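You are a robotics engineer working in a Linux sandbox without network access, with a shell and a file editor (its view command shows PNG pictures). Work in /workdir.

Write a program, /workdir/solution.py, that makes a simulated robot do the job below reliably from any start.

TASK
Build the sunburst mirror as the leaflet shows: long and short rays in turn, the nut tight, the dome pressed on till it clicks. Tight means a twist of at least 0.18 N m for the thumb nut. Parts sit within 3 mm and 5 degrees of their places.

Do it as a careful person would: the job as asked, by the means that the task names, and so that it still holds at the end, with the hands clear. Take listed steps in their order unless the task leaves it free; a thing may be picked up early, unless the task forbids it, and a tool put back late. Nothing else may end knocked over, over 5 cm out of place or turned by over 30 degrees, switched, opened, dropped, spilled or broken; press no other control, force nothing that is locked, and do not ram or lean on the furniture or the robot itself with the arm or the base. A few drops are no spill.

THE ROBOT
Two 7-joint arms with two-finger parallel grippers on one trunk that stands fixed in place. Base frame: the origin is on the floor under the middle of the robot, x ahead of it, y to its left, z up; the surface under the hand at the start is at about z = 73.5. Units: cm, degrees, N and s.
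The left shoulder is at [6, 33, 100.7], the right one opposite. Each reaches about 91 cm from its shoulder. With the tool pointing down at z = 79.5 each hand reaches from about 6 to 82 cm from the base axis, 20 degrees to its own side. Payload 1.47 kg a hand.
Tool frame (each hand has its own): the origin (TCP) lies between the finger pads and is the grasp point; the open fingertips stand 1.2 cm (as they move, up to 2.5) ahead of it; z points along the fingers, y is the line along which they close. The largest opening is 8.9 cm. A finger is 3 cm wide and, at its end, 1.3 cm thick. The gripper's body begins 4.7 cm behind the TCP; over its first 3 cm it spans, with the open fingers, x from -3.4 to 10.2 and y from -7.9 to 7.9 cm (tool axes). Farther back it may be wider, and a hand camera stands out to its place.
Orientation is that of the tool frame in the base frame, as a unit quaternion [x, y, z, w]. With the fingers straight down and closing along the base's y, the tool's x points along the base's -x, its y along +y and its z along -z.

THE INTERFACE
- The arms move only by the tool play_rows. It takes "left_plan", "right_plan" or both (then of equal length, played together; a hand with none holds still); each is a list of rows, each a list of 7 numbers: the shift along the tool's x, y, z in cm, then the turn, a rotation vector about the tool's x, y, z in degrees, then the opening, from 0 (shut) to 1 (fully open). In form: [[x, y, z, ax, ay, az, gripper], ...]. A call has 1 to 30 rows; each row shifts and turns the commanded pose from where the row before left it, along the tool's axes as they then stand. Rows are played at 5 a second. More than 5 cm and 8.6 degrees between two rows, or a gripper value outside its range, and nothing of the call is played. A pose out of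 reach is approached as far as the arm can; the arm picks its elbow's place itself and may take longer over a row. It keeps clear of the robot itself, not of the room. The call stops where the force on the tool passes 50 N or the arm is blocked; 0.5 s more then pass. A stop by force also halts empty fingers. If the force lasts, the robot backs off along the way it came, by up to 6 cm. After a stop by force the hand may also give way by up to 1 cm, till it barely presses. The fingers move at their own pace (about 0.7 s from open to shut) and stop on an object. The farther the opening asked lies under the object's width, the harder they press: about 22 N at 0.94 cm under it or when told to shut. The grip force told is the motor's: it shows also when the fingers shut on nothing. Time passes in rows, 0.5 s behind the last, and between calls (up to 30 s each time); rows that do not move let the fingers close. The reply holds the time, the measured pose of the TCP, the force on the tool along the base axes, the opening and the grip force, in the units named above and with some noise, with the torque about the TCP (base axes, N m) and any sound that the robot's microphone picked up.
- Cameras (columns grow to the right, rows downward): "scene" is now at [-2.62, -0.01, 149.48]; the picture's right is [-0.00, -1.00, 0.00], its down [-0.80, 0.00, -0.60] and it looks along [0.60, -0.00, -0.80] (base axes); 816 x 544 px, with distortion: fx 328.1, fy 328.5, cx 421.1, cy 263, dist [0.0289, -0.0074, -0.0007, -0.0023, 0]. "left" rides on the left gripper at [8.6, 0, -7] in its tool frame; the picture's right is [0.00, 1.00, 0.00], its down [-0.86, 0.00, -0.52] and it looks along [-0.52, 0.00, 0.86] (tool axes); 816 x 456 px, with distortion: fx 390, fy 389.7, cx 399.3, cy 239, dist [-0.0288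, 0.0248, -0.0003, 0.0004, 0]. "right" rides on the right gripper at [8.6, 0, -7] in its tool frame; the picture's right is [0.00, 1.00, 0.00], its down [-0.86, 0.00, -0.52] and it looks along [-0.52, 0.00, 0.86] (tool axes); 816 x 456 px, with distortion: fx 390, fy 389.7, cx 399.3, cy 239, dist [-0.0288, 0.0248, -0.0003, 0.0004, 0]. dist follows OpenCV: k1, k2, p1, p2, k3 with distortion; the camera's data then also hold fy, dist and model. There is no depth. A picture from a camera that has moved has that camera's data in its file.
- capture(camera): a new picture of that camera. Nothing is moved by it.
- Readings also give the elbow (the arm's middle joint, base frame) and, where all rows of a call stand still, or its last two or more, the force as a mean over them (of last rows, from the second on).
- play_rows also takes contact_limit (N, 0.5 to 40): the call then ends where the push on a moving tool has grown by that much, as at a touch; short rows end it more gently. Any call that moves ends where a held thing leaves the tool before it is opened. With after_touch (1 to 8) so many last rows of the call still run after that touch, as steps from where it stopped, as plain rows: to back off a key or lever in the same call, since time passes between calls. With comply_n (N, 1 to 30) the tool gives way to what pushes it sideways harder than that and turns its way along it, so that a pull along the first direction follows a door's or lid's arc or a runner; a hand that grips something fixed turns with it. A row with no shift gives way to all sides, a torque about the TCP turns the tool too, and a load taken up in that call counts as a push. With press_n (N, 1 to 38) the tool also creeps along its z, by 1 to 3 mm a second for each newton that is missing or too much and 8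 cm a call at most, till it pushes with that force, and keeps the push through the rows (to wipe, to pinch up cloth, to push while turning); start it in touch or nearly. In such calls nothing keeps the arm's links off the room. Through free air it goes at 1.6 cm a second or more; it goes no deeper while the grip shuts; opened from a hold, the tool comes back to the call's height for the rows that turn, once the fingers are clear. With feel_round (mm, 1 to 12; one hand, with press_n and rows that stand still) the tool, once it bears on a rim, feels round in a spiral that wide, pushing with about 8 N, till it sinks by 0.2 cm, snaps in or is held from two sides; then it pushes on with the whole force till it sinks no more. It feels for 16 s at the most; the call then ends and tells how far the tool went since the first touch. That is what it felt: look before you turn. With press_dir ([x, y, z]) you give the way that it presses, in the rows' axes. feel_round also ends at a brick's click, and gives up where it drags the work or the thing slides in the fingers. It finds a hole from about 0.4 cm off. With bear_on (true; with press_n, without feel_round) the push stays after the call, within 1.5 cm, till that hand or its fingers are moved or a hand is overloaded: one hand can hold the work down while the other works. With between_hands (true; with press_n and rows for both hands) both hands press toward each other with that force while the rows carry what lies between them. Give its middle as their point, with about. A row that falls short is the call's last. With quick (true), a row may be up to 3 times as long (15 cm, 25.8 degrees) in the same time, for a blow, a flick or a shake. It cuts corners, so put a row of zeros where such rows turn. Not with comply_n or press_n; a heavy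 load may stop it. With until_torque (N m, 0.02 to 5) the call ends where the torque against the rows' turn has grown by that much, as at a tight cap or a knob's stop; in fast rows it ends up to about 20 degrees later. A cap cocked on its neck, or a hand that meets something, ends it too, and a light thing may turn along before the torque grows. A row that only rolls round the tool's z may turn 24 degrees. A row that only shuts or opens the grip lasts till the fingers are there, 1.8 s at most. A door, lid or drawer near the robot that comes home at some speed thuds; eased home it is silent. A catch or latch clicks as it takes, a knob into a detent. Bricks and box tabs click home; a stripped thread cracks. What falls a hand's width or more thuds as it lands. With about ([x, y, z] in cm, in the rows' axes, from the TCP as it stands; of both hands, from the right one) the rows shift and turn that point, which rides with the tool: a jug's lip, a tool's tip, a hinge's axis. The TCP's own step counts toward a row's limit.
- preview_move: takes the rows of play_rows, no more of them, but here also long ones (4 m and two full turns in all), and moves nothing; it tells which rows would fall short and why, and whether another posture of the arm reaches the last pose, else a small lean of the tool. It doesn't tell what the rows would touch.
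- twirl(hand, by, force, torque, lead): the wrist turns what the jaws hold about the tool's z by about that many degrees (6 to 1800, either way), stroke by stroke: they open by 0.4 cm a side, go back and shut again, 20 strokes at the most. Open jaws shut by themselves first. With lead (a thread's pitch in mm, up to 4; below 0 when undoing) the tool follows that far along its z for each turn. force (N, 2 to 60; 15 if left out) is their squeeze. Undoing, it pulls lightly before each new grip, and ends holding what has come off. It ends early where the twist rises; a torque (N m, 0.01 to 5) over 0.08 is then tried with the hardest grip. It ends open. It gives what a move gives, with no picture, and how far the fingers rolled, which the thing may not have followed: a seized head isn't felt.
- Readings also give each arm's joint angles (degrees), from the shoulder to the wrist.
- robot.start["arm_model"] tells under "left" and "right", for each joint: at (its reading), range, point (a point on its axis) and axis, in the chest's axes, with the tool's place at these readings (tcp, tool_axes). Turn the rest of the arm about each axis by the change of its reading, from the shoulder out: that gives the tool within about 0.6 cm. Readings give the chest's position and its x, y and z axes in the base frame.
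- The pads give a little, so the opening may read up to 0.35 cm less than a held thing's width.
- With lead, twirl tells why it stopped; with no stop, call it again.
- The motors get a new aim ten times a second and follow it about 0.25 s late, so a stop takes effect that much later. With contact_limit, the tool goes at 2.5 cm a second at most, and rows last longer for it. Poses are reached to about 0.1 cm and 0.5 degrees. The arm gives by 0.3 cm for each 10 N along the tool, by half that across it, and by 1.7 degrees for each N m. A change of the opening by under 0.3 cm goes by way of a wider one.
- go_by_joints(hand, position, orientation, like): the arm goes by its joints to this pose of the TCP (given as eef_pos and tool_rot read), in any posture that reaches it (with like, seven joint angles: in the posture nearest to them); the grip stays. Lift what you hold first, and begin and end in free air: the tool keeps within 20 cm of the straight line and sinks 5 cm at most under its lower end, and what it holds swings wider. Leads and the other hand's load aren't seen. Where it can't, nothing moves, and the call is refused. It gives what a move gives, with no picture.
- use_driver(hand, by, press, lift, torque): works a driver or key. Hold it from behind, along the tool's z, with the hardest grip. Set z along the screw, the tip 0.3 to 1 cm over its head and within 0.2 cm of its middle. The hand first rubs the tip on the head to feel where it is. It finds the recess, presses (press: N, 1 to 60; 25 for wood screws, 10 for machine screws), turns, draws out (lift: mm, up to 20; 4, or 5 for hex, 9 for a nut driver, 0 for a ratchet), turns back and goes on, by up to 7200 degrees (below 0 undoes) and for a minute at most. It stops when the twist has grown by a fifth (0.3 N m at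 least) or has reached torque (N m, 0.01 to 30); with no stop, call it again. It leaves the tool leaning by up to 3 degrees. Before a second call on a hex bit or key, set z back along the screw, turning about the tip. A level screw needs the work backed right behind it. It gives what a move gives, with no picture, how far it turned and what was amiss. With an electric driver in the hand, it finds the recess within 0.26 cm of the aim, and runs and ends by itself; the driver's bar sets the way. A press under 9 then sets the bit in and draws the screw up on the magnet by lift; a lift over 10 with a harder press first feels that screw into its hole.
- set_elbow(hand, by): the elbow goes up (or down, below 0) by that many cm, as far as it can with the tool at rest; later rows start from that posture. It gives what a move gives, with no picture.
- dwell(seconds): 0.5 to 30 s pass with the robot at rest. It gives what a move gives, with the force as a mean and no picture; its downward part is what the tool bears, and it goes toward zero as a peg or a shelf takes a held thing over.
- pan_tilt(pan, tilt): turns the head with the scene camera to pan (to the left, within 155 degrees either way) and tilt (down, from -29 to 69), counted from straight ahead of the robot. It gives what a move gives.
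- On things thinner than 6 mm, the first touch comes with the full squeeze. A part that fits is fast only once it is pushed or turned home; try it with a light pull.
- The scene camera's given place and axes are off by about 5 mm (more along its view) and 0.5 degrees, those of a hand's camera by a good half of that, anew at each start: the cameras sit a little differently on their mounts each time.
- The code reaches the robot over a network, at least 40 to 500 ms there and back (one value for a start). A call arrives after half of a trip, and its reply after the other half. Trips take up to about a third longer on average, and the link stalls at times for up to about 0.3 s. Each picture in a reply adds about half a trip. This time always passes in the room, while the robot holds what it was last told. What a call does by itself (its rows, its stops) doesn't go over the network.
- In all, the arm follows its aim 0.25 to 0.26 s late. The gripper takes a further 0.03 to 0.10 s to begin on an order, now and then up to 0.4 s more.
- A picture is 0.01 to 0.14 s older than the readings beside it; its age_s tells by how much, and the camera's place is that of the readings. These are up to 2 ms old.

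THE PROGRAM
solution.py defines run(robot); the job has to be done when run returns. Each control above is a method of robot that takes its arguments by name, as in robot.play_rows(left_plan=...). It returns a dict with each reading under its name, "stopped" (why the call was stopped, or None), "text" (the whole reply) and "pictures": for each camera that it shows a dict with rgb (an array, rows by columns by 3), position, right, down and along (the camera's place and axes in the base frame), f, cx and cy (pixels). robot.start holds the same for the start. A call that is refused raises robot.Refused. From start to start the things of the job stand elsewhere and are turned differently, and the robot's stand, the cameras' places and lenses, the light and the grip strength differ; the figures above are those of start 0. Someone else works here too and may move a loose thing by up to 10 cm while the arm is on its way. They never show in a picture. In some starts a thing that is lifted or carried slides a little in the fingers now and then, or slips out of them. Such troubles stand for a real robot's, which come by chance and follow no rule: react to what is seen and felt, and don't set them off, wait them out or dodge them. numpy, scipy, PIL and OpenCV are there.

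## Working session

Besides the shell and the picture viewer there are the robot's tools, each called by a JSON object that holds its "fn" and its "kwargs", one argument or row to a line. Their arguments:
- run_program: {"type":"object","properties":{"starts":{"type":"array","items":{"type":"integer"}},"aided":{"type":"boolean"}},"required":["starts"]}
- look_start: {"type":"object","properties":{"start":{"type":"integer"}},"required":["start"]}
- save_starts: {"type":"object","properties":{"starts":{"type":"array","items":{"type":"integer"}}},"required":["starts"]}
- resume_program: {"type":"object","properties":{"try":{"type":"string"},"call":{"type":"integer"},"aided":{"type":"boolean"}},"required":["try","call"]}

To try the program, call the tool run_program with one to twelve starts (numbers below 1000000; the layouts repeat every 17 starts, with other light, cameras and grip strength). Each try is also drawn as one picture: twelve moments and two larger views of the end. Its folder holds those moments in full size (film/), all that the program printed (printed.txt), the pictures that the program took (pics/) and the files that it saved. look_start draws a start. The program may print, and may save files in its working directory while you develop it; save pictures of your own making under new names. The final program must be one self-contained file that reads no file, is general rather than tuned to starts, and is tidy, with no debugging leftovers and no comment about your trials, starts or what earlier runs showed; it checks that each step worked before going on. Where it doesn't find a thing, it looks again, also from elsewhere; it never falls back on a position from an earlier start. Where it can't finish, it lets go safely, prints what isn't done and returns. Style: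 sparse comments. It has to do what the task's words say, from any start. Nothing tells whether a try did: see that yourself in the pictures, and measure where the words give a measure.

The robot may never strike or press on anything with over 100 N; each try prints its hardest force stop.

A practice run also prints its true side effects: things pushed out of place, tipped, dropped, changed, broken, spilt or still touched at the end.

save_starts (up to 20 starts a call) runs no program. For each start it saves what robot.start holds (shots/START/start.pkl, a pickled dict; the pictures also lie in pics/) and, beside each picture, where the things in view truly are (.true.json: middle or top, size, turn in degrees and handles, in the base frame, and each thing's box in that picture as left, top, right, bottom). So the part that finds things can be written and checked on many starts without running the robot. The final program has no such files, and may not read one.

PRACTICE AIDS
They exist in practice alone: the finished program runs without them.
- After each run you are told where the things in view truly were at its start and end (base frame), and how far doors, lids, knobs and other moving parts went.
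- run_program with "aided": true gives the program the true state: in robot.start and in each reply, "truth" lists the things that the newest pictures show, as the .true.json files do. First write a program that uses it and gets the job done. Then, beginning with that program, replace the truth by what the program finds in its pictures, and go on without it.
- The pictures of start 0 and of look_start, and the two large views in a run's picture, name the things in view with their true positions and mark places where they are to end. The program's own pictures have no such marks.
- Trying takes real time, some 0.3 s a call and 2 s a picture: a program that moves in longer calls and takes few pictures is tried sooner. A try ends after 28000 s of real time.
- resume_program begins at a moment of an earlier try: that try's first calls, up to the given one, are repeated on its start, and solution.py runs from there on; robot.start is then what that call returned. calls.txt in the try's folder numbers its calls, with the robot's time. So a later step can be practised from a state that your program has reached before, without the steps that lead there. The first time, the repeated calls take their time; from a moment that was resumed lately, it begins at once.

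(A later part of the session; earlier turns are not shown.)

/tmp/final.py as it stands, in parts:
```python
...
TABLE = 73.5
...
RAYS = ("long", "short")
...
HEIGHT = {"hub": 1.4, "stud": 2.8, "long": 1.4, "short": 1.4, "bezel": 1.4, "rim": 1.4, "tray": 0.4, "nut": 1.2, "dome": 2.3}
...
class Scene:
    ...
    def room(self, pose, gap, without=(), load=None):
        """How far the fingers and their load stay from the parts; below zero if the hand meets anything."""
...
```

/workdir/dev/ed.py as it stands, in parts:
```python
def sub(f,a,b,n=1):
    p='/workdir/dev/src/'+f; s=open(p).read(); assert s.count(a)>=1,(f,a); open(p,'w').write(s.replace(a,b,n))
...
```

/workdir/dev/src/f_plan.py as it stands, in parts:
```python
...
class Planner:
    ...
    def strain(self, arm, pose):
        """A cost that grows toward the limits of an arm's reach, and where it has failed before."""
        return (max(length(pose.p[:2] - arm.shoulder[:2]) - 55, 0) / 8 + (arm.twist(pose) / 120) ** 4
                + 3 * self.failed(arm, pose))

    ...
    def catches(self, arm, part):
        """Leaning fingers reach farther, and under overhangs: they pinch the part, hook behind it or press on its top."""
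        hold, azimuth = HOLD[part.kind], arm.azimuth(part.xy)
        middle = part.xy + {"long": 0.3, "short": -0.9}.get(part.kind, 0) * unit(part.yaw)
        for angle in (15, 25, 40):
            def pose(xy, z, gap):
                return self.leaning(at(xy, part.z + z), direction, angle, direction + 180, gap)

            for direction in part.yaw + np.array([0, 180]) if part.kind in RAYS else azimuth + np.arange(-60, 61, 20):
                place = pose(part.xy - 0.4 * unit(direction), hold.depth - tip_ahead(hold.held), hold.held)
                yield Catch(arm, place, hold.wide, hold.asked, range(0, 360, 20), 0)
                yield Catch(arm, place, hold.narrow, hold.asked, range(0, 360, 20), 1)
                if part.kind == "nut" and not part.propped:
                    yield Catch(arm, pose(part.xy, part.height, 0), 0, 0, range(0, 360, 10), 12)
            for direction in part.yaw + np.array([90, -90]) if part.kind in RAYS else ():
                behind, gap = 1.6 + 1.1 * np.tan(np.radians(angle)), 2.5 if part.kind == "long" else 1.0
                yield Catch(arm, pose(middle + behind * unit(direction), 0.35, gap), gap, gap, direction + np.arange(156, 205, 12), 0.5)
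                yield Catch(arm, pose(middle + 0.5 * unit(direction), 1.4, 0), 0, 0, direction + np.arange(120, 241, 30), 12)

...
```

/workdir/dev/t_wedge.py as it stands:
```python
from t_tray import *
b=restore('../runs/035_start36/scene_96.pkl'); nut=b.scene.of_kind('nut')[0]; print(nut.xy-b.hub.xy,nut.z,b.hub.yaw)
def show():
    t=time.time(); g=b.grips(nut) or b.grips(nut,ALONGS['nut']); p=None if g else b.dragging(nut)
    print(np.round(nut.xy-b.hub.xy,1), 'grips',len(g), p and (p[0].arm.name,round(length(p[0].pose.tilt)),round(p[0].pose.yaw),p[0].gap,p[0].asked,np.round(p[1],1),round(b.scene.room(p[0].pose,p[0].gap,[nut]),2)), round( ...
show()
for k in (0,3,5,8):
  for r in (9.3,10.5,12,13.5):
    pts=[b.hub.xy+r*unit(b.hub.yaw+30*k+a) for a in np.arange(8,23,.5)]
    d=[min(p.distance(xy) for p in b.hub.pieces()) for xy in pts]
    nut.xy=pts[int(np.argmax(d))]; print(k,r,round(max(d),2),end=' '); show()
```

```bash
cd /workdir; rm -rf dev/src_v6; cp -r dev/src dev/src_v6; cat dev/final.py; python3 dev/final.py; python3 dev/lint.py solution.py; grep -c "note" solution.py; wc solution.py; grep -n "open(\|import \|truth\|print(" solution.py; awk 'length>150' solution.py | wc -l; python3 -m pyflakes solution.py 2>&1 | head; diff dev/final_v1.py solution.py | head -220
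```

```text
"""Writes solution.py from the sources, without the logging calls."""
import ast, glob, sys
src = "".join(open(f).read() for f in sorted(glob.glob('/workdir/dev/src/*.py')))
drop = set()
for n in ast.walk(ast.parse(src)):
    if isinstance(n, ast.Expr) and isinstance(n.value, ast.Call) and getattr(n.value.func, 'id', '') == 'note':
        drop |= set(range(n.lineno, n.end_lineno + 1))
out = "".join(l for i, l in enumerate(src.splitlines(True), 1) if i not in drop)
tree = ast.parse(out)
for f in ast.walk(tree):
    if isinstance(f, ast.FunctionDef):
        st = {n.id for n in ast.walk(f) if isinstance(n, ast.Name) and isinstance(n.ctx, ast.Store)} | {a.arg for a in f.args.args}
        ld = {n.id for n in ast.walk(f) if isinstance(n, ast.Name) and isinstance(n.ctx, ast.Load)}
        if st - ld - {'_', 'self'}: print('unused in', f.name, st - ld - {'_', 'self'})
open(sys.argv[1] if len(sys.argv) > 1 else '/workdir/solution.py', 'w').write(out)
print(len(out.splitlines()), 'lines; longest', max(map(len, out.splitlines())))
1915 lines; longest 163
undefined set()
unknown attrs {'copy'}
unused ['__post_init__', 'run']
0
 1915 11105 94201 solution.py
2:import itertools
3:from collections import Counter
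4:from dataclasses import dataclass, field, replace
6:import cv2
7:import numpy as np
8:from scipy import fft, ndimage
9:from scipy.optimize import least_squares, linear_sum_assignment
10:from scipy.spatial.transform import Rotation
1879:            print(trouble)
1903:                print(trouble)
1911:            print("Not done:", ", ".join(self.undone()))
3
python3.13: No module named pyflakes
248c248
<         """Goes to a pose in free air with the elbow straight above the arm."""
---
>         """Goes to a pose in free air, with the elbow straight above the arm if the joints find a way there."""
250,252c250,255
<         self.call("go_by_joints", hand=self.name, position=pose.p.tolist(), like=[float(v) for v in like],
<                   orientation=Rotation.from_matrix(pose.axes).as_quat().tolist())
<         self.aim = pose
---
>         try:
>             self.call("go_by_joints", hand=self.name, position=pose.p.tolist(), like=[float(v) for v in like],
>                       orientation=Rotation.from_matrix(pose.axes).as_quat().tolist())
>             self.aim = pose
>         except Trouble:
>             self.move(pose)
303a307,308
> UNDERSIDE = {"nut": np.vstack([circle_edges(1.46, 0, 32), circle_edges(0.42, 0, 24)]),
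>              "dome": np.vstack([circle_edges(2.72, 0, 40), circle_edges(1.8, 0, 40)])}
316c321
<     roll: int = 0                                  # of a fallen ray: quarter turns that took its top to its left
---
>     roll: int = 0                                  # of a fallen part: quarter turns that took its top to its left
811c816,818
<         edges = np.hstack([EDGES[kind], np.tile(UP, (len(EDGES[kind]), 2))])
---
>         top, under = EDGES[kind], UNDERSIDE.get(kind, EDGES[kind][:0])
>         outward = np.where(np.linalg.norm(under[:, :2], axis=1, keepdims=True) > RADIUS[kind] - 0.1, under[:, :3] / RADIUS[kind], -UP)
>         edges = np.block([[top, np.tile(UP, (len(top), 2))], [under, np.tile(-UP, (len(under), 1)), outward]])
832c839,840
<     RADIUS, STEP, LAYERS = 16, 0.3, 19
---
>     RADIUS, STEP, LAYERS = 16, 0.3, 22
>     DOUBT = {"nut": 0.28, "dome": 0.1}       # against upside down, since the outline of an upright part fits that too
870c878
<         poses = rng.uniform((-14, -14, 0.6, -180, -30), (14, 14, 3.8, 180, 30), (150000, 5)) + (*self.centre, TABLE, 0, 0)
---
>         poses = rng.uniform((-14, -14, 0.6, -180, -30), (14, 14, 3.1 + HEIGHT[kind] / 2, 180, 30), (150000, 5)) + (*self.centre, TABLE, 0, 0)
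880c888,892
<         return np.insert(self.distinct(best, (3, 3, 9, 60 if kind in RAYS else 999))[:3], 5, roll, 1)
---
>         best = self.distinct(best, (3, 3, 9, 60 if kind in RAYS else 999))[:3]
>         if kind == "dome" and roll == 0:
>             # The outline of a leaning dome passes for the top of a level one that lies lower.
>             best = np.vstack([best, [(x, y, z + 0.75, yaw, 20) for x, y, z in best[:2, :3] for yaw in range(0, 360, 45)]])
>         return np.insert(best, 5, roll, 1)
908c920,921
<         return pose, agreeing - self.empty[self.cells(core - 0.4 * UP)].mean() - 0.5 * np.mean(blue < GOLD) * (kind in SILVER)
---
>         doubt = self.DOUBT.get(kind, 0) * (axes[2, 2] < 0) + 0.5 * np.mean(blue < GOLD) * (kind in SILVER)
>         return pose, agreeing - self.empty[self.cells(core - 0.4 * UP)].mean() - doubt
912c925
<         rolls = range(4 if kind in RAYS else 1)
---
>         rolls = range(4) if kind in RAYS else (0, 2) if kind in UNDERSIDE else (0,)
919c932,933
<             part = Part(kind, pose[:2], heading(-normal), score=score, pitch=np.degrees(np.arccos(normal[2])))
---
>             part = Part(kind, pose[:2], heading(-normal * normal[2]), score=score, roll=2 * int(normal[2] < 0),
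>                         pitch=np.degrees(np.arccos(abs(normal[2]))))
921,923c935,938
<         heights = [replace(part, roll=roll).height for roll in rolls]
<         rests = [self.fit(kind, np.array([*pose[:2], TABLE + heights[roll] / 2, pose[3], 0, 90 * roll]), True) for roll in rolls]
<         roll = int(np.argmax([fit[1] for fit in rests]))
---
>         rests = {roll: self.fit(kind, np.array([*pose[:2], TABLE + replace(part, roll=roll).height / 2, pose[3], 0, 90 * roll]), True)
>                  for roll in rolls}
>         roll = max(rolls, key=lambda roll: rests[roll][1])
>         rest, rest_score = rests[roll]
925,926c940,941
<         if level or (part.z < TABLE + 0.7 and rests[roll][1] > score - 0.05):
<             return Part(kind, rests[roll][0][:2], rests[roll][0][3], score=score, roll=roll)
---
>         if level or (part.z < TABLE + 0.7 and rest_score > score - 0.05):
>             return Part(kind, rest[:2], rest[3], score=score, roll=roll)
944c959
< ALONGS = {"long": (0.5, -0.5, -1.5, 1.5, 2.5, 3.5, 4.2), "short": (-0.7, 0.1, -1.8, 0.9), "nut": (0, 1, -1)}   # off the usual grip
---
> ALONGS = {"long": (0.5, -0.5, -1.5, 1.5, 2.5, 3.5, 4.2), "short": (-0.7, 0.1, -1.8, 0.9), "nut": (0, 0.8, -0.8, 1.1, -1.1, 1.35, -1.35)}   # off the usual grip
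965,967c980,982
<     def leaning(self, part, middle, direction):
<         """The pose that holds the part's middle at a point, with the fingers leaning halfway toward a heading."""
<         pose = Pose(middle, part.yaw + self.turn, lean(direction, 45))
---
>     def leaning(self, part, middle, direction, angle):
>         """The pose that holds the part's middle at a point, with the fingers leaning toward a heading."""
>         pose = Pose(middle, part.yaw + self.turn, lean(direction, angle))
1043,1044c1058,1060
<         turns = (0, 180) if part.kind in RAYS else range(0, 360, 15)
<         lifts = (0, 0.3, 0.6) if part.propped else (0,)
---
>         outward = wrap(heading(part.xy - self.scene.hub_model.xy) - part.yaw, 15) * part.propped
>         turns = (0, 180) if part.kind in RAYS else outward + np.arange(0, 360, 15)
>         lifts = (0, 0.3, 0.6) if part.propped else (0.5,) if part.roll and part.kind == "nut" else (0,)
1053c1069
<                 options.append((self.strain(arm, pose) + lift + abs(along) / 4 - min(self.scene.room(pose, gap, [part]), 1), grip))
---
>                 options.append((self.strain(arm, pose) + lift + abs(along) / (4 if part.kind in RAYS else 1.5) - min(self.scene.room(pose, gap, [part]), 1), grip))
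1126,1127c1142,1143
<     def handover(self, grip, ray):
<         """How to pass a ray to the other hand so that it comes a quarter turn nearer to upright: that hand's grip and both poses."""
---
>     def handover(self, grip, part):
>         """How to pass a part to the other hand so that a ray turns by a quarter and a round part by half: that hand's grip and both poses."""
1129,1136c1145,1157
<         along = grip.offset[0] * unit(grip.turn)[0] - 3.5
<         sides = {1: (1,), 2: (1, -1), 3: (-1,)}[ray.roll]
<         for x, y, slant, side, turn in itertools.product((38, 44, 50, 56), range(-15, 16, 6), (-25, 0, 25), sides, (0, 180)):
<             direction, middle = slant - 90 * giver.side, np.array([x, y, TABLE + 6.5])
<             held = replace(ray, yaw=direction - 90 * side)
<             taking = Grip(taker, ray.kind, turn, np.array([along * unit(turn)[0], 0, HOLD[ray.kind].depth]), True)
<             give = grip.leaning(held, middle, direction)
<             take = taking.leaning(replace(held, roll=ray.roll - side), middle, direction + 180)
---
>         depth = HOLD[part.kind].depth + 0.3 * (part.kind == "nut")
>         if part.kind in RAYS:
>             angle, height, along = 45, 6.5, grip.offset[0] * unit(grip.turn)[0] - 3.5
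>             rolls, spin, turns = {1: (1,), 2: (1, -1), 3: (-1,)}[part.roll], 0, (0, 180)
>         else:
>             angle, height, along = 90, 20, 0
>             rolls, spin, turns = (2,), grip.turn, (grip.turn + 90, grip.turn - 90)
>         for x, y, slant, roll, turn in itertools.product((38, 44, 50, 56), range(-15, 16, 6), (-25, 0, 25), rolls, turns):
>             direction, middle = slant - 90 * giver.side, np.array([x, y, TABLE + height])
>             held = replace(part, yaw=direction - 90 * roll - spin)
>             taking = Grip(taker, part.kind, turn, np.array([along * unit(turn)[0], 0, depth]), True)
>             give = grip.leaning(held, middle, direction, angle)
>             take = taking.leaning(replace(held, roll=part.roll - roll), middle, direction + 180, angle)
1175a1197,1198
>                 if part.kind == "nut" and not part.propped:
>                     yield Catch(arm, pose(part.xy, part.height, 0), 0, 0, range(0, 360, 10), 12)
1431,1433c1454,1457
<     def roll_over(self, ray):
<         """Turns a ray that lies on its side or its back by a quarter, from hand to hand."""
<         grip = next((grip for _, grip in self.grips(ray, (1.4 if ray.roll % 2 else 0.8,)) if self.handover(grip, ray)), None)
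---
>     def roll_over(self, part):
>         """Turns a part that lies on its side or its back, from hand to hand."""
>         along = 0 if part.kind not in RAYS else 1.4 if part.roll % 2 else 0.8
>         grip = next((grip for _, grip in self.grips(part, (along,)) if self.handover(grip, part)), None)
1435,1437c1459,1461
<             return self.set_aside([ray], self.scene.hub_model.xy, shared=True)
<         self.pick(grip, ray)
<         plan = self.handover(grip, ray)
---
>             return self.set_aside([part], self.scene.hub_model.xy, shared=True)
>         self.pick(grip, part)
>         plan, gap = self.handover(grip, part), max(HOLD[part.kind].wide, 3.6)
1439c1463
<             raise Trouble("no room to pass the ray over")
---
>             raise Trouble(f"no room to pass the {part.kind} over")
1446c1470
<         taker.set_gap(3.6)
---
>         taker.set_gap(gap)
1452,1453c1476,1477
<             if not 1.2 < taker.opening < 2.5:
<                 raise Trouble("the other hand missed the ray")
---
>             if not 1.2 < taker.opening < HOLD[part.kind].held + 0.4:
>                 raise Trouble(f"the other hand missed the {part.kind}")
1458c1482
<             empty.set_gap(3.6)
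---
>             empty.set_gap(gap)
1666c1690
<                 return
---
>                 return pose
1691c1715,1720
<             self.onto_stud(arm, "nut", 0.72, 0.11)
---
>             seated = self.onto_stud(arm, "nut", 0.72, 0.11).p[2]
>             arm.lower(seated + 0.1, 4.0, 0.15)
>             if arm.pose.p[2] < seated + 0.35:
>                 arm.grip.fallen = True
>                 arm.rise(3)
>                 raise Trouble("the nut slides down the stud: it may be upside down")
1831c1860
<         """Puts down what the hand still holds, or else looks round where it is."""
---
>         """Puts down what the hand still holds, or else frees the fingers and looks round where it is."""
1835a1865,1867
>         if arm.opening > arm.gap + 0.6:
>             arm.lower(TABLE + 3, step=0.5)
>             arm.set_gap(arm.opening + 1.2)
1870c1902
<             except Trouble as trouble:
---
>             except Exception as trouble:
```

```bash
cd /workdir; awk 'length>136 {print FILENAME":"FNR": "length": "$0}' dev/src/*.py | grep -v "note(" ; grep -n "#" solution.py | cut -c1-170; cat dev/src/d_vision.py
```

```text
dev/src/c_parts.py:135: 138:         return length(self.xy - other.xy) < 8 and max(np.mean(a.distance(b.rim()) < 0.6) for a, b in ((self, other), (other, self))) > 0.5
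dev/src/e_scene.py:126: 138:         return [GRID[things == i].mean(0) for i in range(1, count + 1) if np.sum(things == i) > 12 and self.height[things == i].max() < 7]
dev/src/e_search.py:83: 141:         poses = rng.uniform((-14, -14, 0.6, -180, -30), (14, 14, 3.1 + HEIGHT[kind] / 2, 180, 30), (150000, 5)) + (*self.centre, TABLE, 0, 0)
dev/src/e_search.py:87: 137:             cells = self.cells(points @ attitude(poses[:, 3], poses[:, 4], np.zeros(len(poses))).transpose(0, 2, 1) + poses[:, None, :3])
dev/src/e_search.py:119: 140:             pose[:free] = least_squares(misfit, pose[:free], loss="cauchy", f_scale=0.7, x_scale=(1, 1, 1, 15, 15, 40)[:free], max_nfev=8).x
dev/src/f_plan.py:17: 159: ALONGS = {"long": (0.5, -0.5, -1.5, 1.5, 2.5, 3.5, 4.2), "short": (-0.7, 0.1, -1.8, 0.9), "nut": (0, 0.8, -0.8, 1.1, -1.1, 1.35, -1.35)}   # off the usual grip
dev/src/f_plan.py:90: 137:             spots = (Pose(at(self.hub.xy + ahead * unit(yaw) + aside * unit(yaw + 90), TABLE + 2.8 + height + up), yaw) for up in (0, 4))
dev/src/f_plan.py:101: 159:         gaps = [gap for gap in np.linspace(hold.wide, hold.narrow - 0.4 * (part.fallen and part.kind == "nut"), 3) if self.scene.room(pose, gap, [part]) > 0.1]
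dev/src/f_plan.py:127: 163:                 options.append((self.strain(arm, pose) + lift + abs(along) / (4 if part.kind in RAYS else 1.5) - min(self.scene.room(pose, gap, [part]), 1), grip))
dev/src/f_plan.py:201: 142:         """How to pass a part to the other hand so that a ray turns by a quarter and a round part by half: that hand's grip and both poses."""
dev/src/f_plan.py:216: 137:             if all(self.allows(arm, pose.backed(back), 3.6, spare=3) for arm, pose in ((giver, give), (taker, take)) for back in (0, 6)):
13:HIGH = 104.0                      # a TCP height that clears everything on the table
56:# ---------------------------------------------------------------- arms
98:    WRIST_GAP = 38                # the last joint is kept this far from its dead point
99:    SPAN = 64.0                   # from the shoulder to the wrist, with the elbow still bent
107:        self.calibrated = 0       # the number of views that the mount was found from
263:# ---------------------------------------------------------------- parts
269:# A ray's place is the point where it is gripped; its profile is (along, half width) from there.
272:SEAT_RADIUS = 8.375               # from the stud to the place of a seated ray
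318:    view: object = None                            # where it was last seen
319:    slots: dict = field(default_factory=dict)      # of the hub: the kind of ray in each filled slot
320:    stack: list = field(default_factory=list)      # of the hub: what is on its stud
321:    roll: int = 0                                  # of a fallen part: quarter turns that took its top to its left
322:    pitch: float = 0.0                             # of a fallen part: how it slopes up toward its yaw
398:# ---------------------------------------------------------------- vision
400:SCALE = 5                         # pixels per cm in a view from straight above
401:GOLD = -0.7                       # what is less blue than this is golden
623:# ---------------------------------------------------------------- the table and what is on it
775:            # A tall thing with a long straight foot toward the robot is a leaflet, and leans back from it.
798:# ---------------------------------------------------------------- parts that have fallen, and may lie any way up on anything
840:    DOUBT = {"nut": 0.28, "dome": 0.1}       # against upside down, since the outline of an upright part fits that too
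890:            # The outline of a leaning dome passes for the top of a level one that lies lower.
945:# ---------------------------------------------------------------- planning
949:    depth: float                  # from the TCP down to the part's underside
950:    wide: float                   # openings: to come down with, to let go with, asked for and read while holding
959:ALONGS = {"long": (0.5, -0.5, -1.5, 1.5, 2.5, 3.5, 4.2), "short": (-0.7, 0.1, -1.8, 0.9), "nut": (0, 0.8, -0.8, 1.1, -1.1, 1.35, -1.35)}   # off the usual grip
960:CARRY = 3.4                       # a load's underside is kept this far above the table
961:CHECK_VIEWS = ((-100, 6, 3, 0), (-50, 13, 1, 4), (0, 5, 3, 0), (50, 11, 2, -4), (100, 6, 3, 0))   # twist, up, ahead, aside
962:NUT_GRIP = TABLE + 4.6            # the height of a TCP that turns the nut
963:ELBOW_ROOM = 2.3                  # left between parts, so that the fingers still get at them
1273:# ---------------------------------------------------------------- the job
1276:TIGHT = 0.27                      # N m
1368:    # ---- taking and putting down
1566:    # ---- the leaflet's steps
1824:    # ---- the whole


# ---------------------------------------------------------------- vision

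SCALE = 5                         # pixels per cm in a view from straight above
GOLD = -0.7                       # what is less blue than this is golden
SILVER = ("short", "dome")
LEAST_SCORE = {"hub": 1.15, "long": 1.25, "short": 1.35, "bezel": 1.15, "nut": 1.3, "dome": 1.1}


def sample(image, uv):
    count = uv.size // 2
    rows = np.zeros((count // 512 + 1, 512, 2), np.float32)
    rows.reshape(-1, 2)[:count] = uv.reshape(-1, 2)
    values = cv2.remap(image, rows, None, cv2.INTER_LINEAR)
    return values.reshape(-1, *image.shape[2:])[:count].reshape(uv.shape[:-1] + image.shape[2:])


def finger_corners(gap, side):
    """Corners of a finger and its linkage in the tool frame."""
    tip = tip_ahead(gap)
    levels = ((tip, 0.0, 1.4), (tip - 4.6, 0.0, 2.3), (tip - 6.5, 0.0, 4.2))
    return np.array([[x, side * (gap / 2 + y), z] for z, *ys in levels for y in ys for x in (-1.6, 1.6)])


class View:
    """A picture and the place of its camera. Blueness is counted from that of the table."""

    def __init__(self, picture, arm=None):
        self.picture, self.arm = picture, arm
        self.log = np.log(picture["rgb"].astype(np.float32) + 10)
        self.blue = cv2.GaussianBlur(self.log[..., 2] - self.log[..., 0], (0, 0), 1.0)
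        self.blue -= max(np.median(self.blue[self.blue > np.percentile(self.blue, 96) - 0.13]), 0.1)
        self.open = np.zeros(self.blue.shape, np.uint8)
        self.open[4:-4, 4:-4] = 1
        self.remount(arm.mount if arm else np.zeros(6))
        if arm:
            self.pose = arm.pose
            for side in (1, -1):
                self.paint(self.open, finger_corners(arm.opening, side) @ self.pose.axes.T + self.pose.p, 0)

    def remount(self, mount):
        u, _, v = np.linalg.svd(np.array([self.picture[axis] for axis in ("right", "down", "along")], float))
        self.position = np.array(self.picture["position"]) + mount[:3] @ u @ v
        self.axes = rot(mount[3:]) @ u @ v

    def project(self, points):
        q = (points - self.position) @ self.axes.T
        x, y = (np.clip(q[..., i] / np.maximum(q[..., 2], 0.1), -1.6, 1.6) for i in (0, 1))
        k1, k2, p1, p2, k3 = self.picture["dist"]
        r2 = x * x + y * y
        radial = 1 + r2 * (k1 + r2 * (k2 + r2 * k3))
        u = x * radial + 2 * p1 * x * y + p2 * (r2 + 2 * x * x)
        v = y * radial + 2 * p2 * x * y + p1 * (r2 + 2 * y * y)
        return np.stack([self.picture["f"] * u + self.picture["cx"], self.picture["fy"] * v + self.picture["cy"]], -1)

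    def paint(self, image, points, value):
        cv2.fillConvexPoly(image, cv2.convexHull(np.round(self.project(points)).astype(np.int32)), value)

    def shows(self, points):
        return sample(self.open, self.project(points)) > 0

    def cover(self, image, part, value, margin):
        """Paints a part's silhouette, widened by a margin."""
        outline = part.outline()
        outline = (outline[:, None] + ring(margin, 8)).reshape(-1, 2)
        self.paint(image, np.vstack([np.insert(outline, 2, part.z + z, 1) for z in (0, part.height)]), value)

    def colours(self, part):
        """The blueness at points all over a part's top, as far as they are in sight."""
        points = np.insert(part.xy + 0.6 * (part.outline() - part.xy), 2, part.z + 1.2, 1)
        points = np.vstack([points, (points + np.roll(points, 3, 0)) / 2])
        return sample(self.blue, self.project(points))[self.shows(points)]

    def misses(self, part):
        """Whether there is bare table where the part should be."""
        colours = self.colours(part)
        return len(colours) >= 8 and np.mean(colours > -0.1) > 0.5

    def measure(self, edges, reach):
        """The strongest edge within some pixels of each model edge: its place, its normal and whether it is there."""
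        uv = self.project(edges[:, :3])
        tangent = self.project(edges[:, :3] + 0.01 * edges[:, 3:6]) - uv
        tangent /= np.maximum(np.linalg.norm(tangent, axis=1, keepdims=True), 1e-9)
        normal = tangent[:, ::-1] * (-1, 1)
        steps = np.arange(-reach - 1, reach + 1.01, 0.25)
        line = uv[:, None] + steps[:, None] * normal[:, None]
        profile = np.mean([sample(self.log, line + aside * tangent[:, None]) for aside in (-1.5, 0, 1.5)], 0)
        jump = profile[:, :-8] - profile[:, 8:]
        jump = np.where(edges[:, 6:] > 0, jump[..., 0], np.linalg.norm(jump, axis=-1))
        best = np.clip(jump.argmax(1), 1, jump.shape[1] - 2)
        a, b, c = (jump[np.arange(len(best)), best + i] for i in (-1, 0, 1))
        offset = steps[4 + best] + 0.25 * np.clip(0.5 * (a - c) / np.minimum(a - 2 * b + c, -1e-6), -1, 1)
        return uv + offset[:, None] * normal, normal, (b > 0.15) & (sample(self.open, line) > 0).all(1)

    def misfit(self, edges, measured):
        uv, normal, found = measured
        return ((self.project(edges[:, :3]) - uv) * normal).sum(1)[found]

    def fit(self, part, reaches=(7, 5, 3), rises=False):
        """The part moved onto its edges in the picture, scored by the share of the visible edges that agree."""
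        own = part.own_edges()
        turns = part.kind in RAYS or part.kind == "hub"

        def edges(x):
            return moved(own, at(x, x[3] if rises else part.z), rot_z(x[2] if turns else part.yaw))

        def misfit(x):
            return np.append(self.misfit(edges(x), measured), (x - start) * (0.05, 0.05, 0.02, 0.5))

        x = start = np.array([*part.xy, part.yaw, part.z])
        for reach in reaches:
            measured = self.measure(edges(x), reach)
            x = least_squares(misfit, x, loss="cauchy", f_scale=0.7, max_nfev=12).x
        visible = max(self.shows(edges(x)[:, :3]).sum(), 0.35 * len(own))
        agreeing = (abs(self.misfit(edges(x), measured)) < (2.0 if part.slots else 1.3)).sum()
        return replace(part, xy=x[:2], yaw=x[2], z=x[3], score=float(agreeing / visible), view=self)

    def refine(self, rough):
        """Fits a roughly placed part. An uncorrected camera misjudges heights a little, so the height is then left free."""
        if self.position[2] > TABLE + 25:
            return self.fit(rough, (4, 3))
        if self.arm.calibrated:
            return self.fit(rough)
        part = self.fit(rough, (9, 6, 4, 3), rises=True)
        return replace(part, z=rough.z, score=part.score * (abs(part.z - rough.z) < 1.5))

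    def from_above(self, centre, radius, z):
        """Maps of edge direction and of what isn't table, as seen from straight above."""
        steps = (np.arange(4 * int(radius * SCALE)) + 0.5) / (2 * SCALE) - int(radius * SCALE) / SCALE
        x, y = np.meshgrid(centre[0] + steps, centre[1] + steps)
        uv = self.project(np.stack([x, y, np.full_like(x, z)], -1))
        log, blue, seen = (cv2.resize(sample(image, uv), None, fx=0.5, fy=0.5, interpolation=cv2.INTER_AREA)
                           for image in (self.log, self.blue, self.open.astype(np.float32)))
        seen = cv2.erode(seen, np.ones((3, 3))) > 0.99
        dx, dy = cv2.Scharr(log, -1, 1, 0) / 16, cv2.Scharr(log, -1, 0, 1) / 16
        xx, yy, xy = (dx * dx).sum(-1), (dy * dy).sum(-1), (dx * dy).sum(-1)
        table = np.clip(cv2.dilate(cv2.blur(np.where(seen, blue, -1), (5, 5)), np.ones((21, 21))), -0.12, 0.05)
        thing = np.clip((table - blue - 0.07) / 0.12, 0, 1)
        maps = np.dstack([(xx - yy) / (xx + yy + 0.1), 2 * xy / (xx + yy + 0.1), thing - 0.5]) * seen[..., None]
        return maps.astype(np.float32), centre - (int(radius * SCALE) - 0.5) / SCALE

    def search(self, model, maps, corner, least):
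        """Places where a part like the model may lie, best first."""
        span = 180 if model.kind in RAYS else 30 if model.stack else 15 if model.kind == "hub" else 0
        yaws = model.yaw + np.arange(-span, span + 1, 5)
        stencils = [stencil(replace(model, xy=np.zeros(2), yaw=yaw)) for yaw in yaws]
        half = max(len(s) for s in stencils) // 2
        size = [fft.next_fast_len(len(maps) + half, True)] * 2
        spectrum = fft.rfft2(maps.transpose(2, 0, 1), size)
        scores = [fft.irfft2((spectrum * fft.rfft2(s.transpose(2, 0, 1), size).conj()).sum(0), size) for s in stencils]
        scores = np.array([np.roll(score, len(s) // 2, (0, 1))[:len(maps), :len(maps)] for score, s in zip(scores, stencils)])
        best = scores.max(0)
        rows, columns = np.nonzero((best > least) & (best == cv2.dilate(best, np.ones((9, 9)))))
        found = [replace(model, xy=corner + np.array([c, r]) / SCALE, yaw=yaws[scores[:, r, c].argmax()], score=float(best[r, c]))
                 for r, c in zip(rows, columns)]
        return sorted(found, key=lambda part: -part.score)

    def track(self, parts):
        """Those of these parts that show clearly where they were."""
        near = [part for part in parts if length(at(part.xy, part.z) - self.position) < 25
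                and self.shows(part.edges()[:, :3]).mean() > 0.8 and not self.misses(part)]
        return [replace(part, score=part.score + 0.5) for part in map(self.refine, near) if part.score > 0.6]

    def detect(self, models):
        """All parts like the models that lie below the camera, scored by their match and their fit together."""
        height = self.position[2] - TABLE
        maps, corner = self.from_above(self.position[:2] + height * self.axes[2, :2], min(1.2 * height, 34), TABLE + 1.3)
        found = []
        for model in models:
            rivals = []
            for rough in self.search(model, maps, corner, 0.4 if model.kind == "hub" else 0.5)[:12]:
                if any(part.overlaps(rough) for part in rivals if part.score > 1.5):
                    continue
                part = self.refine(rough)
                part.score += rough.score
                colours = self.colours(part)
                golden = len(colours) > 0 and np.median(colours) < GOLD
                if part.score > LEAST_SCORE[part.kind] and not (golden and part.kind in SILVER):
                    rivals.append(part)
            found += rivals
        return found


def stencil(part):
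    """What the maps of a view from above hold where this part lies, weighted so that a match sums to about one."""
    pieces = part.pieces()
    half = int(SCALE * (max(np.linalg.norm(piece.outline(), axis=1).max() for piece in pieces) + 1.6)) + 1
    steps = np.arange(-half, half + 1) / SCALE
    distance = np.min([piece.distance(np.dstack(np.meshgrid(steps, steps))) for piece in pieces], 0)
    inside, around = distance < -0.1, (distance > 0.6) & (distance < 1.5)
    edges = part.edges()
    doubled = 2 * np.arctan2(edges[:, 4], edges[:, 3]) + np.pi
    image = np.zeros(distance.shape + (2,))
    columns, rows = np.round(edges[:, :2].T * SCALE).astype(int) + half
    np.add.at(image, (rows, columns), np.column_stack([np.cos(doubled), np.sin(doubled)]) / len(edges))
    return 0.5 * np.dstack([image, inside / inside.sum() - around / around.sum()]).astype(np.float32)


def calibrate(views, part):
    """The correction of a hand camera's mount that makes its views of one part agree, and how well they then do."""
    def edges(x):
        return replace(part, xy=x[6:8], yaw=x[8]).edges()

    def misfit(x, measured):
        model = edges(x)
        for view in views:
            view.remount(x[:6])
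        prior = np.concatenate([x[:6], 0.1 * (x[6:] - start[6:])])
        return np.concatenate([view.misfit(model, m) for view, m in zip(views, measured)] + [prior])

    x = start = np.concatenate([views[0].arm.mount, part.xy, [part.yaw]])
    measured = []
    for view in views:
        sighted = max((p for p in view.detect([part]) if p.overlaps(part)), key=lambda p: p.score, default=None)
        if sighted is None:
            return None
        sighted.yaw = part.yaw + wrap(sighted.yaw - part.yaw, 30)
        measured.append(view.measure(sighted.edges(), 3))
    for reach in (4, 3, None):
        x = least_squares(misfit, x, args=(measured,), loss="soft_l1", f_scale=0.5).x
        errors = misfit(x, measured)
        if reach:
            measured = [view.measure(edges(x), reach) for view in views]
    return x[:6] if np.median(abs(errors)) < 0.9 else None
```

```bash
cd /workdir/dev; python3 - <<'EOF'
from ed import *
sub('f_plan.py','''ALONGS = {"long": (0.5, -0.5, -1.5, 1.5, 2.5, 3.5, 4.2), "short": (-0.7, 0.1, -1.8, 0.9), "nut": (0, 0.8, -0.8, 1.1, -1.1, 1.35, -1.35)}   # off the usual grip
''','''# How far off the usual grip a part may be taken where there is little room.
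ALONGS = {"long": (0.5, -0.5, -1.5, 1.5, 2.5, 3.5, 4.2), "short": (-0.7, 0.1, -1.8, 0.9),
          "nut": (0, 0.8, -0.8, 1.1, -1.1, 1.35, -1.35)}
''')
sub('f_plan.py','''        gaps = [gap for gap in np.linspace(hold.wide, hold.narrow - 0.4 * (part.fallen and part.kind == "nut"), 3) if self.scene.room(pose, gap, [part]) > 0.1]
''','''        least = hold.narrow - 0.4 * (part.fallen and part.kind == "nut")
        gaps = [gap for gap in np.linspace(hold.wide, least, 3) if self.scene.room(pose, gap, [part]) > 0.1]
''')
sub('f_plan.py','''                options.append((self.strain(arm, pose) + lift + abs(along) / (4 if part.kind in RAYS else 1.5) - min(self.scene.room(pose, gap, [part]), 1), grip))
''','''                cost = self.strain(arm, pose) + lift + abs(along) / (4 if part.kind in RAYS else 1.5)
                options.append((cost - min(self.scene.room(pose, gap, [part]), 1), grip))
''')
sub('f_plan.py','''"""How to pass a part to the other hand so that a ray turns by a quarter and a round part by half: that hand's grip and both poses."""''',
 '''"""The other hand's grip and both poses for passing a part over: a ray turns by a quarter, a round part by half."""''')
sub('e_search.py','''        poses = rng.uniform((-14, -14, 0.6, -180, -30), (14, 14, 3.1 + HEIGHT[kind] / 2, 180, 30), (150000, 5)) + (*self.centre, TABLE, 0, 0)
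''','''        highest = 3.1 + HEIGHT[kind] / 2
        poses = rng.uniform((-14, -14, 0.6, -180, -30), (14, 14, highest, 180, 30), (150000, 5)) + (*self.centre, TABLE, 0, 0)
''')
sub('e_search.py','''            pose[:free] = least_squares(misfit, pose[:free], loss="cauchy", f_scale=0.7, x_scale=(1, 1, 1, 15, 15, 40)[:free], max_nfev=8).x
''','''            pose[:free] = least_squares(misfit, pose[:free], loss="cauchy", f_scale=0.7,
                                        x_scale=(1, 1, 1, 15, 15, 40)[:free], max_nfev=8).x
''')
sub('f_plan.py','''"""Leaning fingers reach farther, and under overhangs: they pinch the part, hook behind it or press on its top."""''','''"""Leaning fingers reach farther, and into gaps: they pinch the part, hook behind it or press on its top."""''')
EOF
python3 - <<'EOF'
import re
for f in ('b_arm.py',):
    p='/workdir/dev/src/'+f; s=open(p).read(); open(p,'w').write(s.rstrip('\n')+'\n')
EOF
python3 t_wedge.py | head -3; cd ..; python3 dev/final.py; python3 dev/lint.py solution.py; grep -c note solution.py; python3 -m py_compile solution.py; cp solution.py dev/final_v2.py; python3 - <<'EOF'
import re
s=open('/workdir/solution.py').read(); print(len(re.findall(r'\n\n\n\n',s)))
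EOF
```

```text
[-0.1  -9.17] 73.5 14.646479318974444
[-0.1 -9.2] grips 0 ('left', 15, 117, 0, 0, array([ 1. , -5.9]), 0.24) 3.8
0 9.3 1.48 [8.  4.7] grips 0 ('left', 15, 193, 0, 0, array([4.6, 3.9]), 0.15) 4.8
1919 lines; longest 138
undefined set()
unknown attrs {'copy'}
unused ['__post_init__', 'run']
0
0
```

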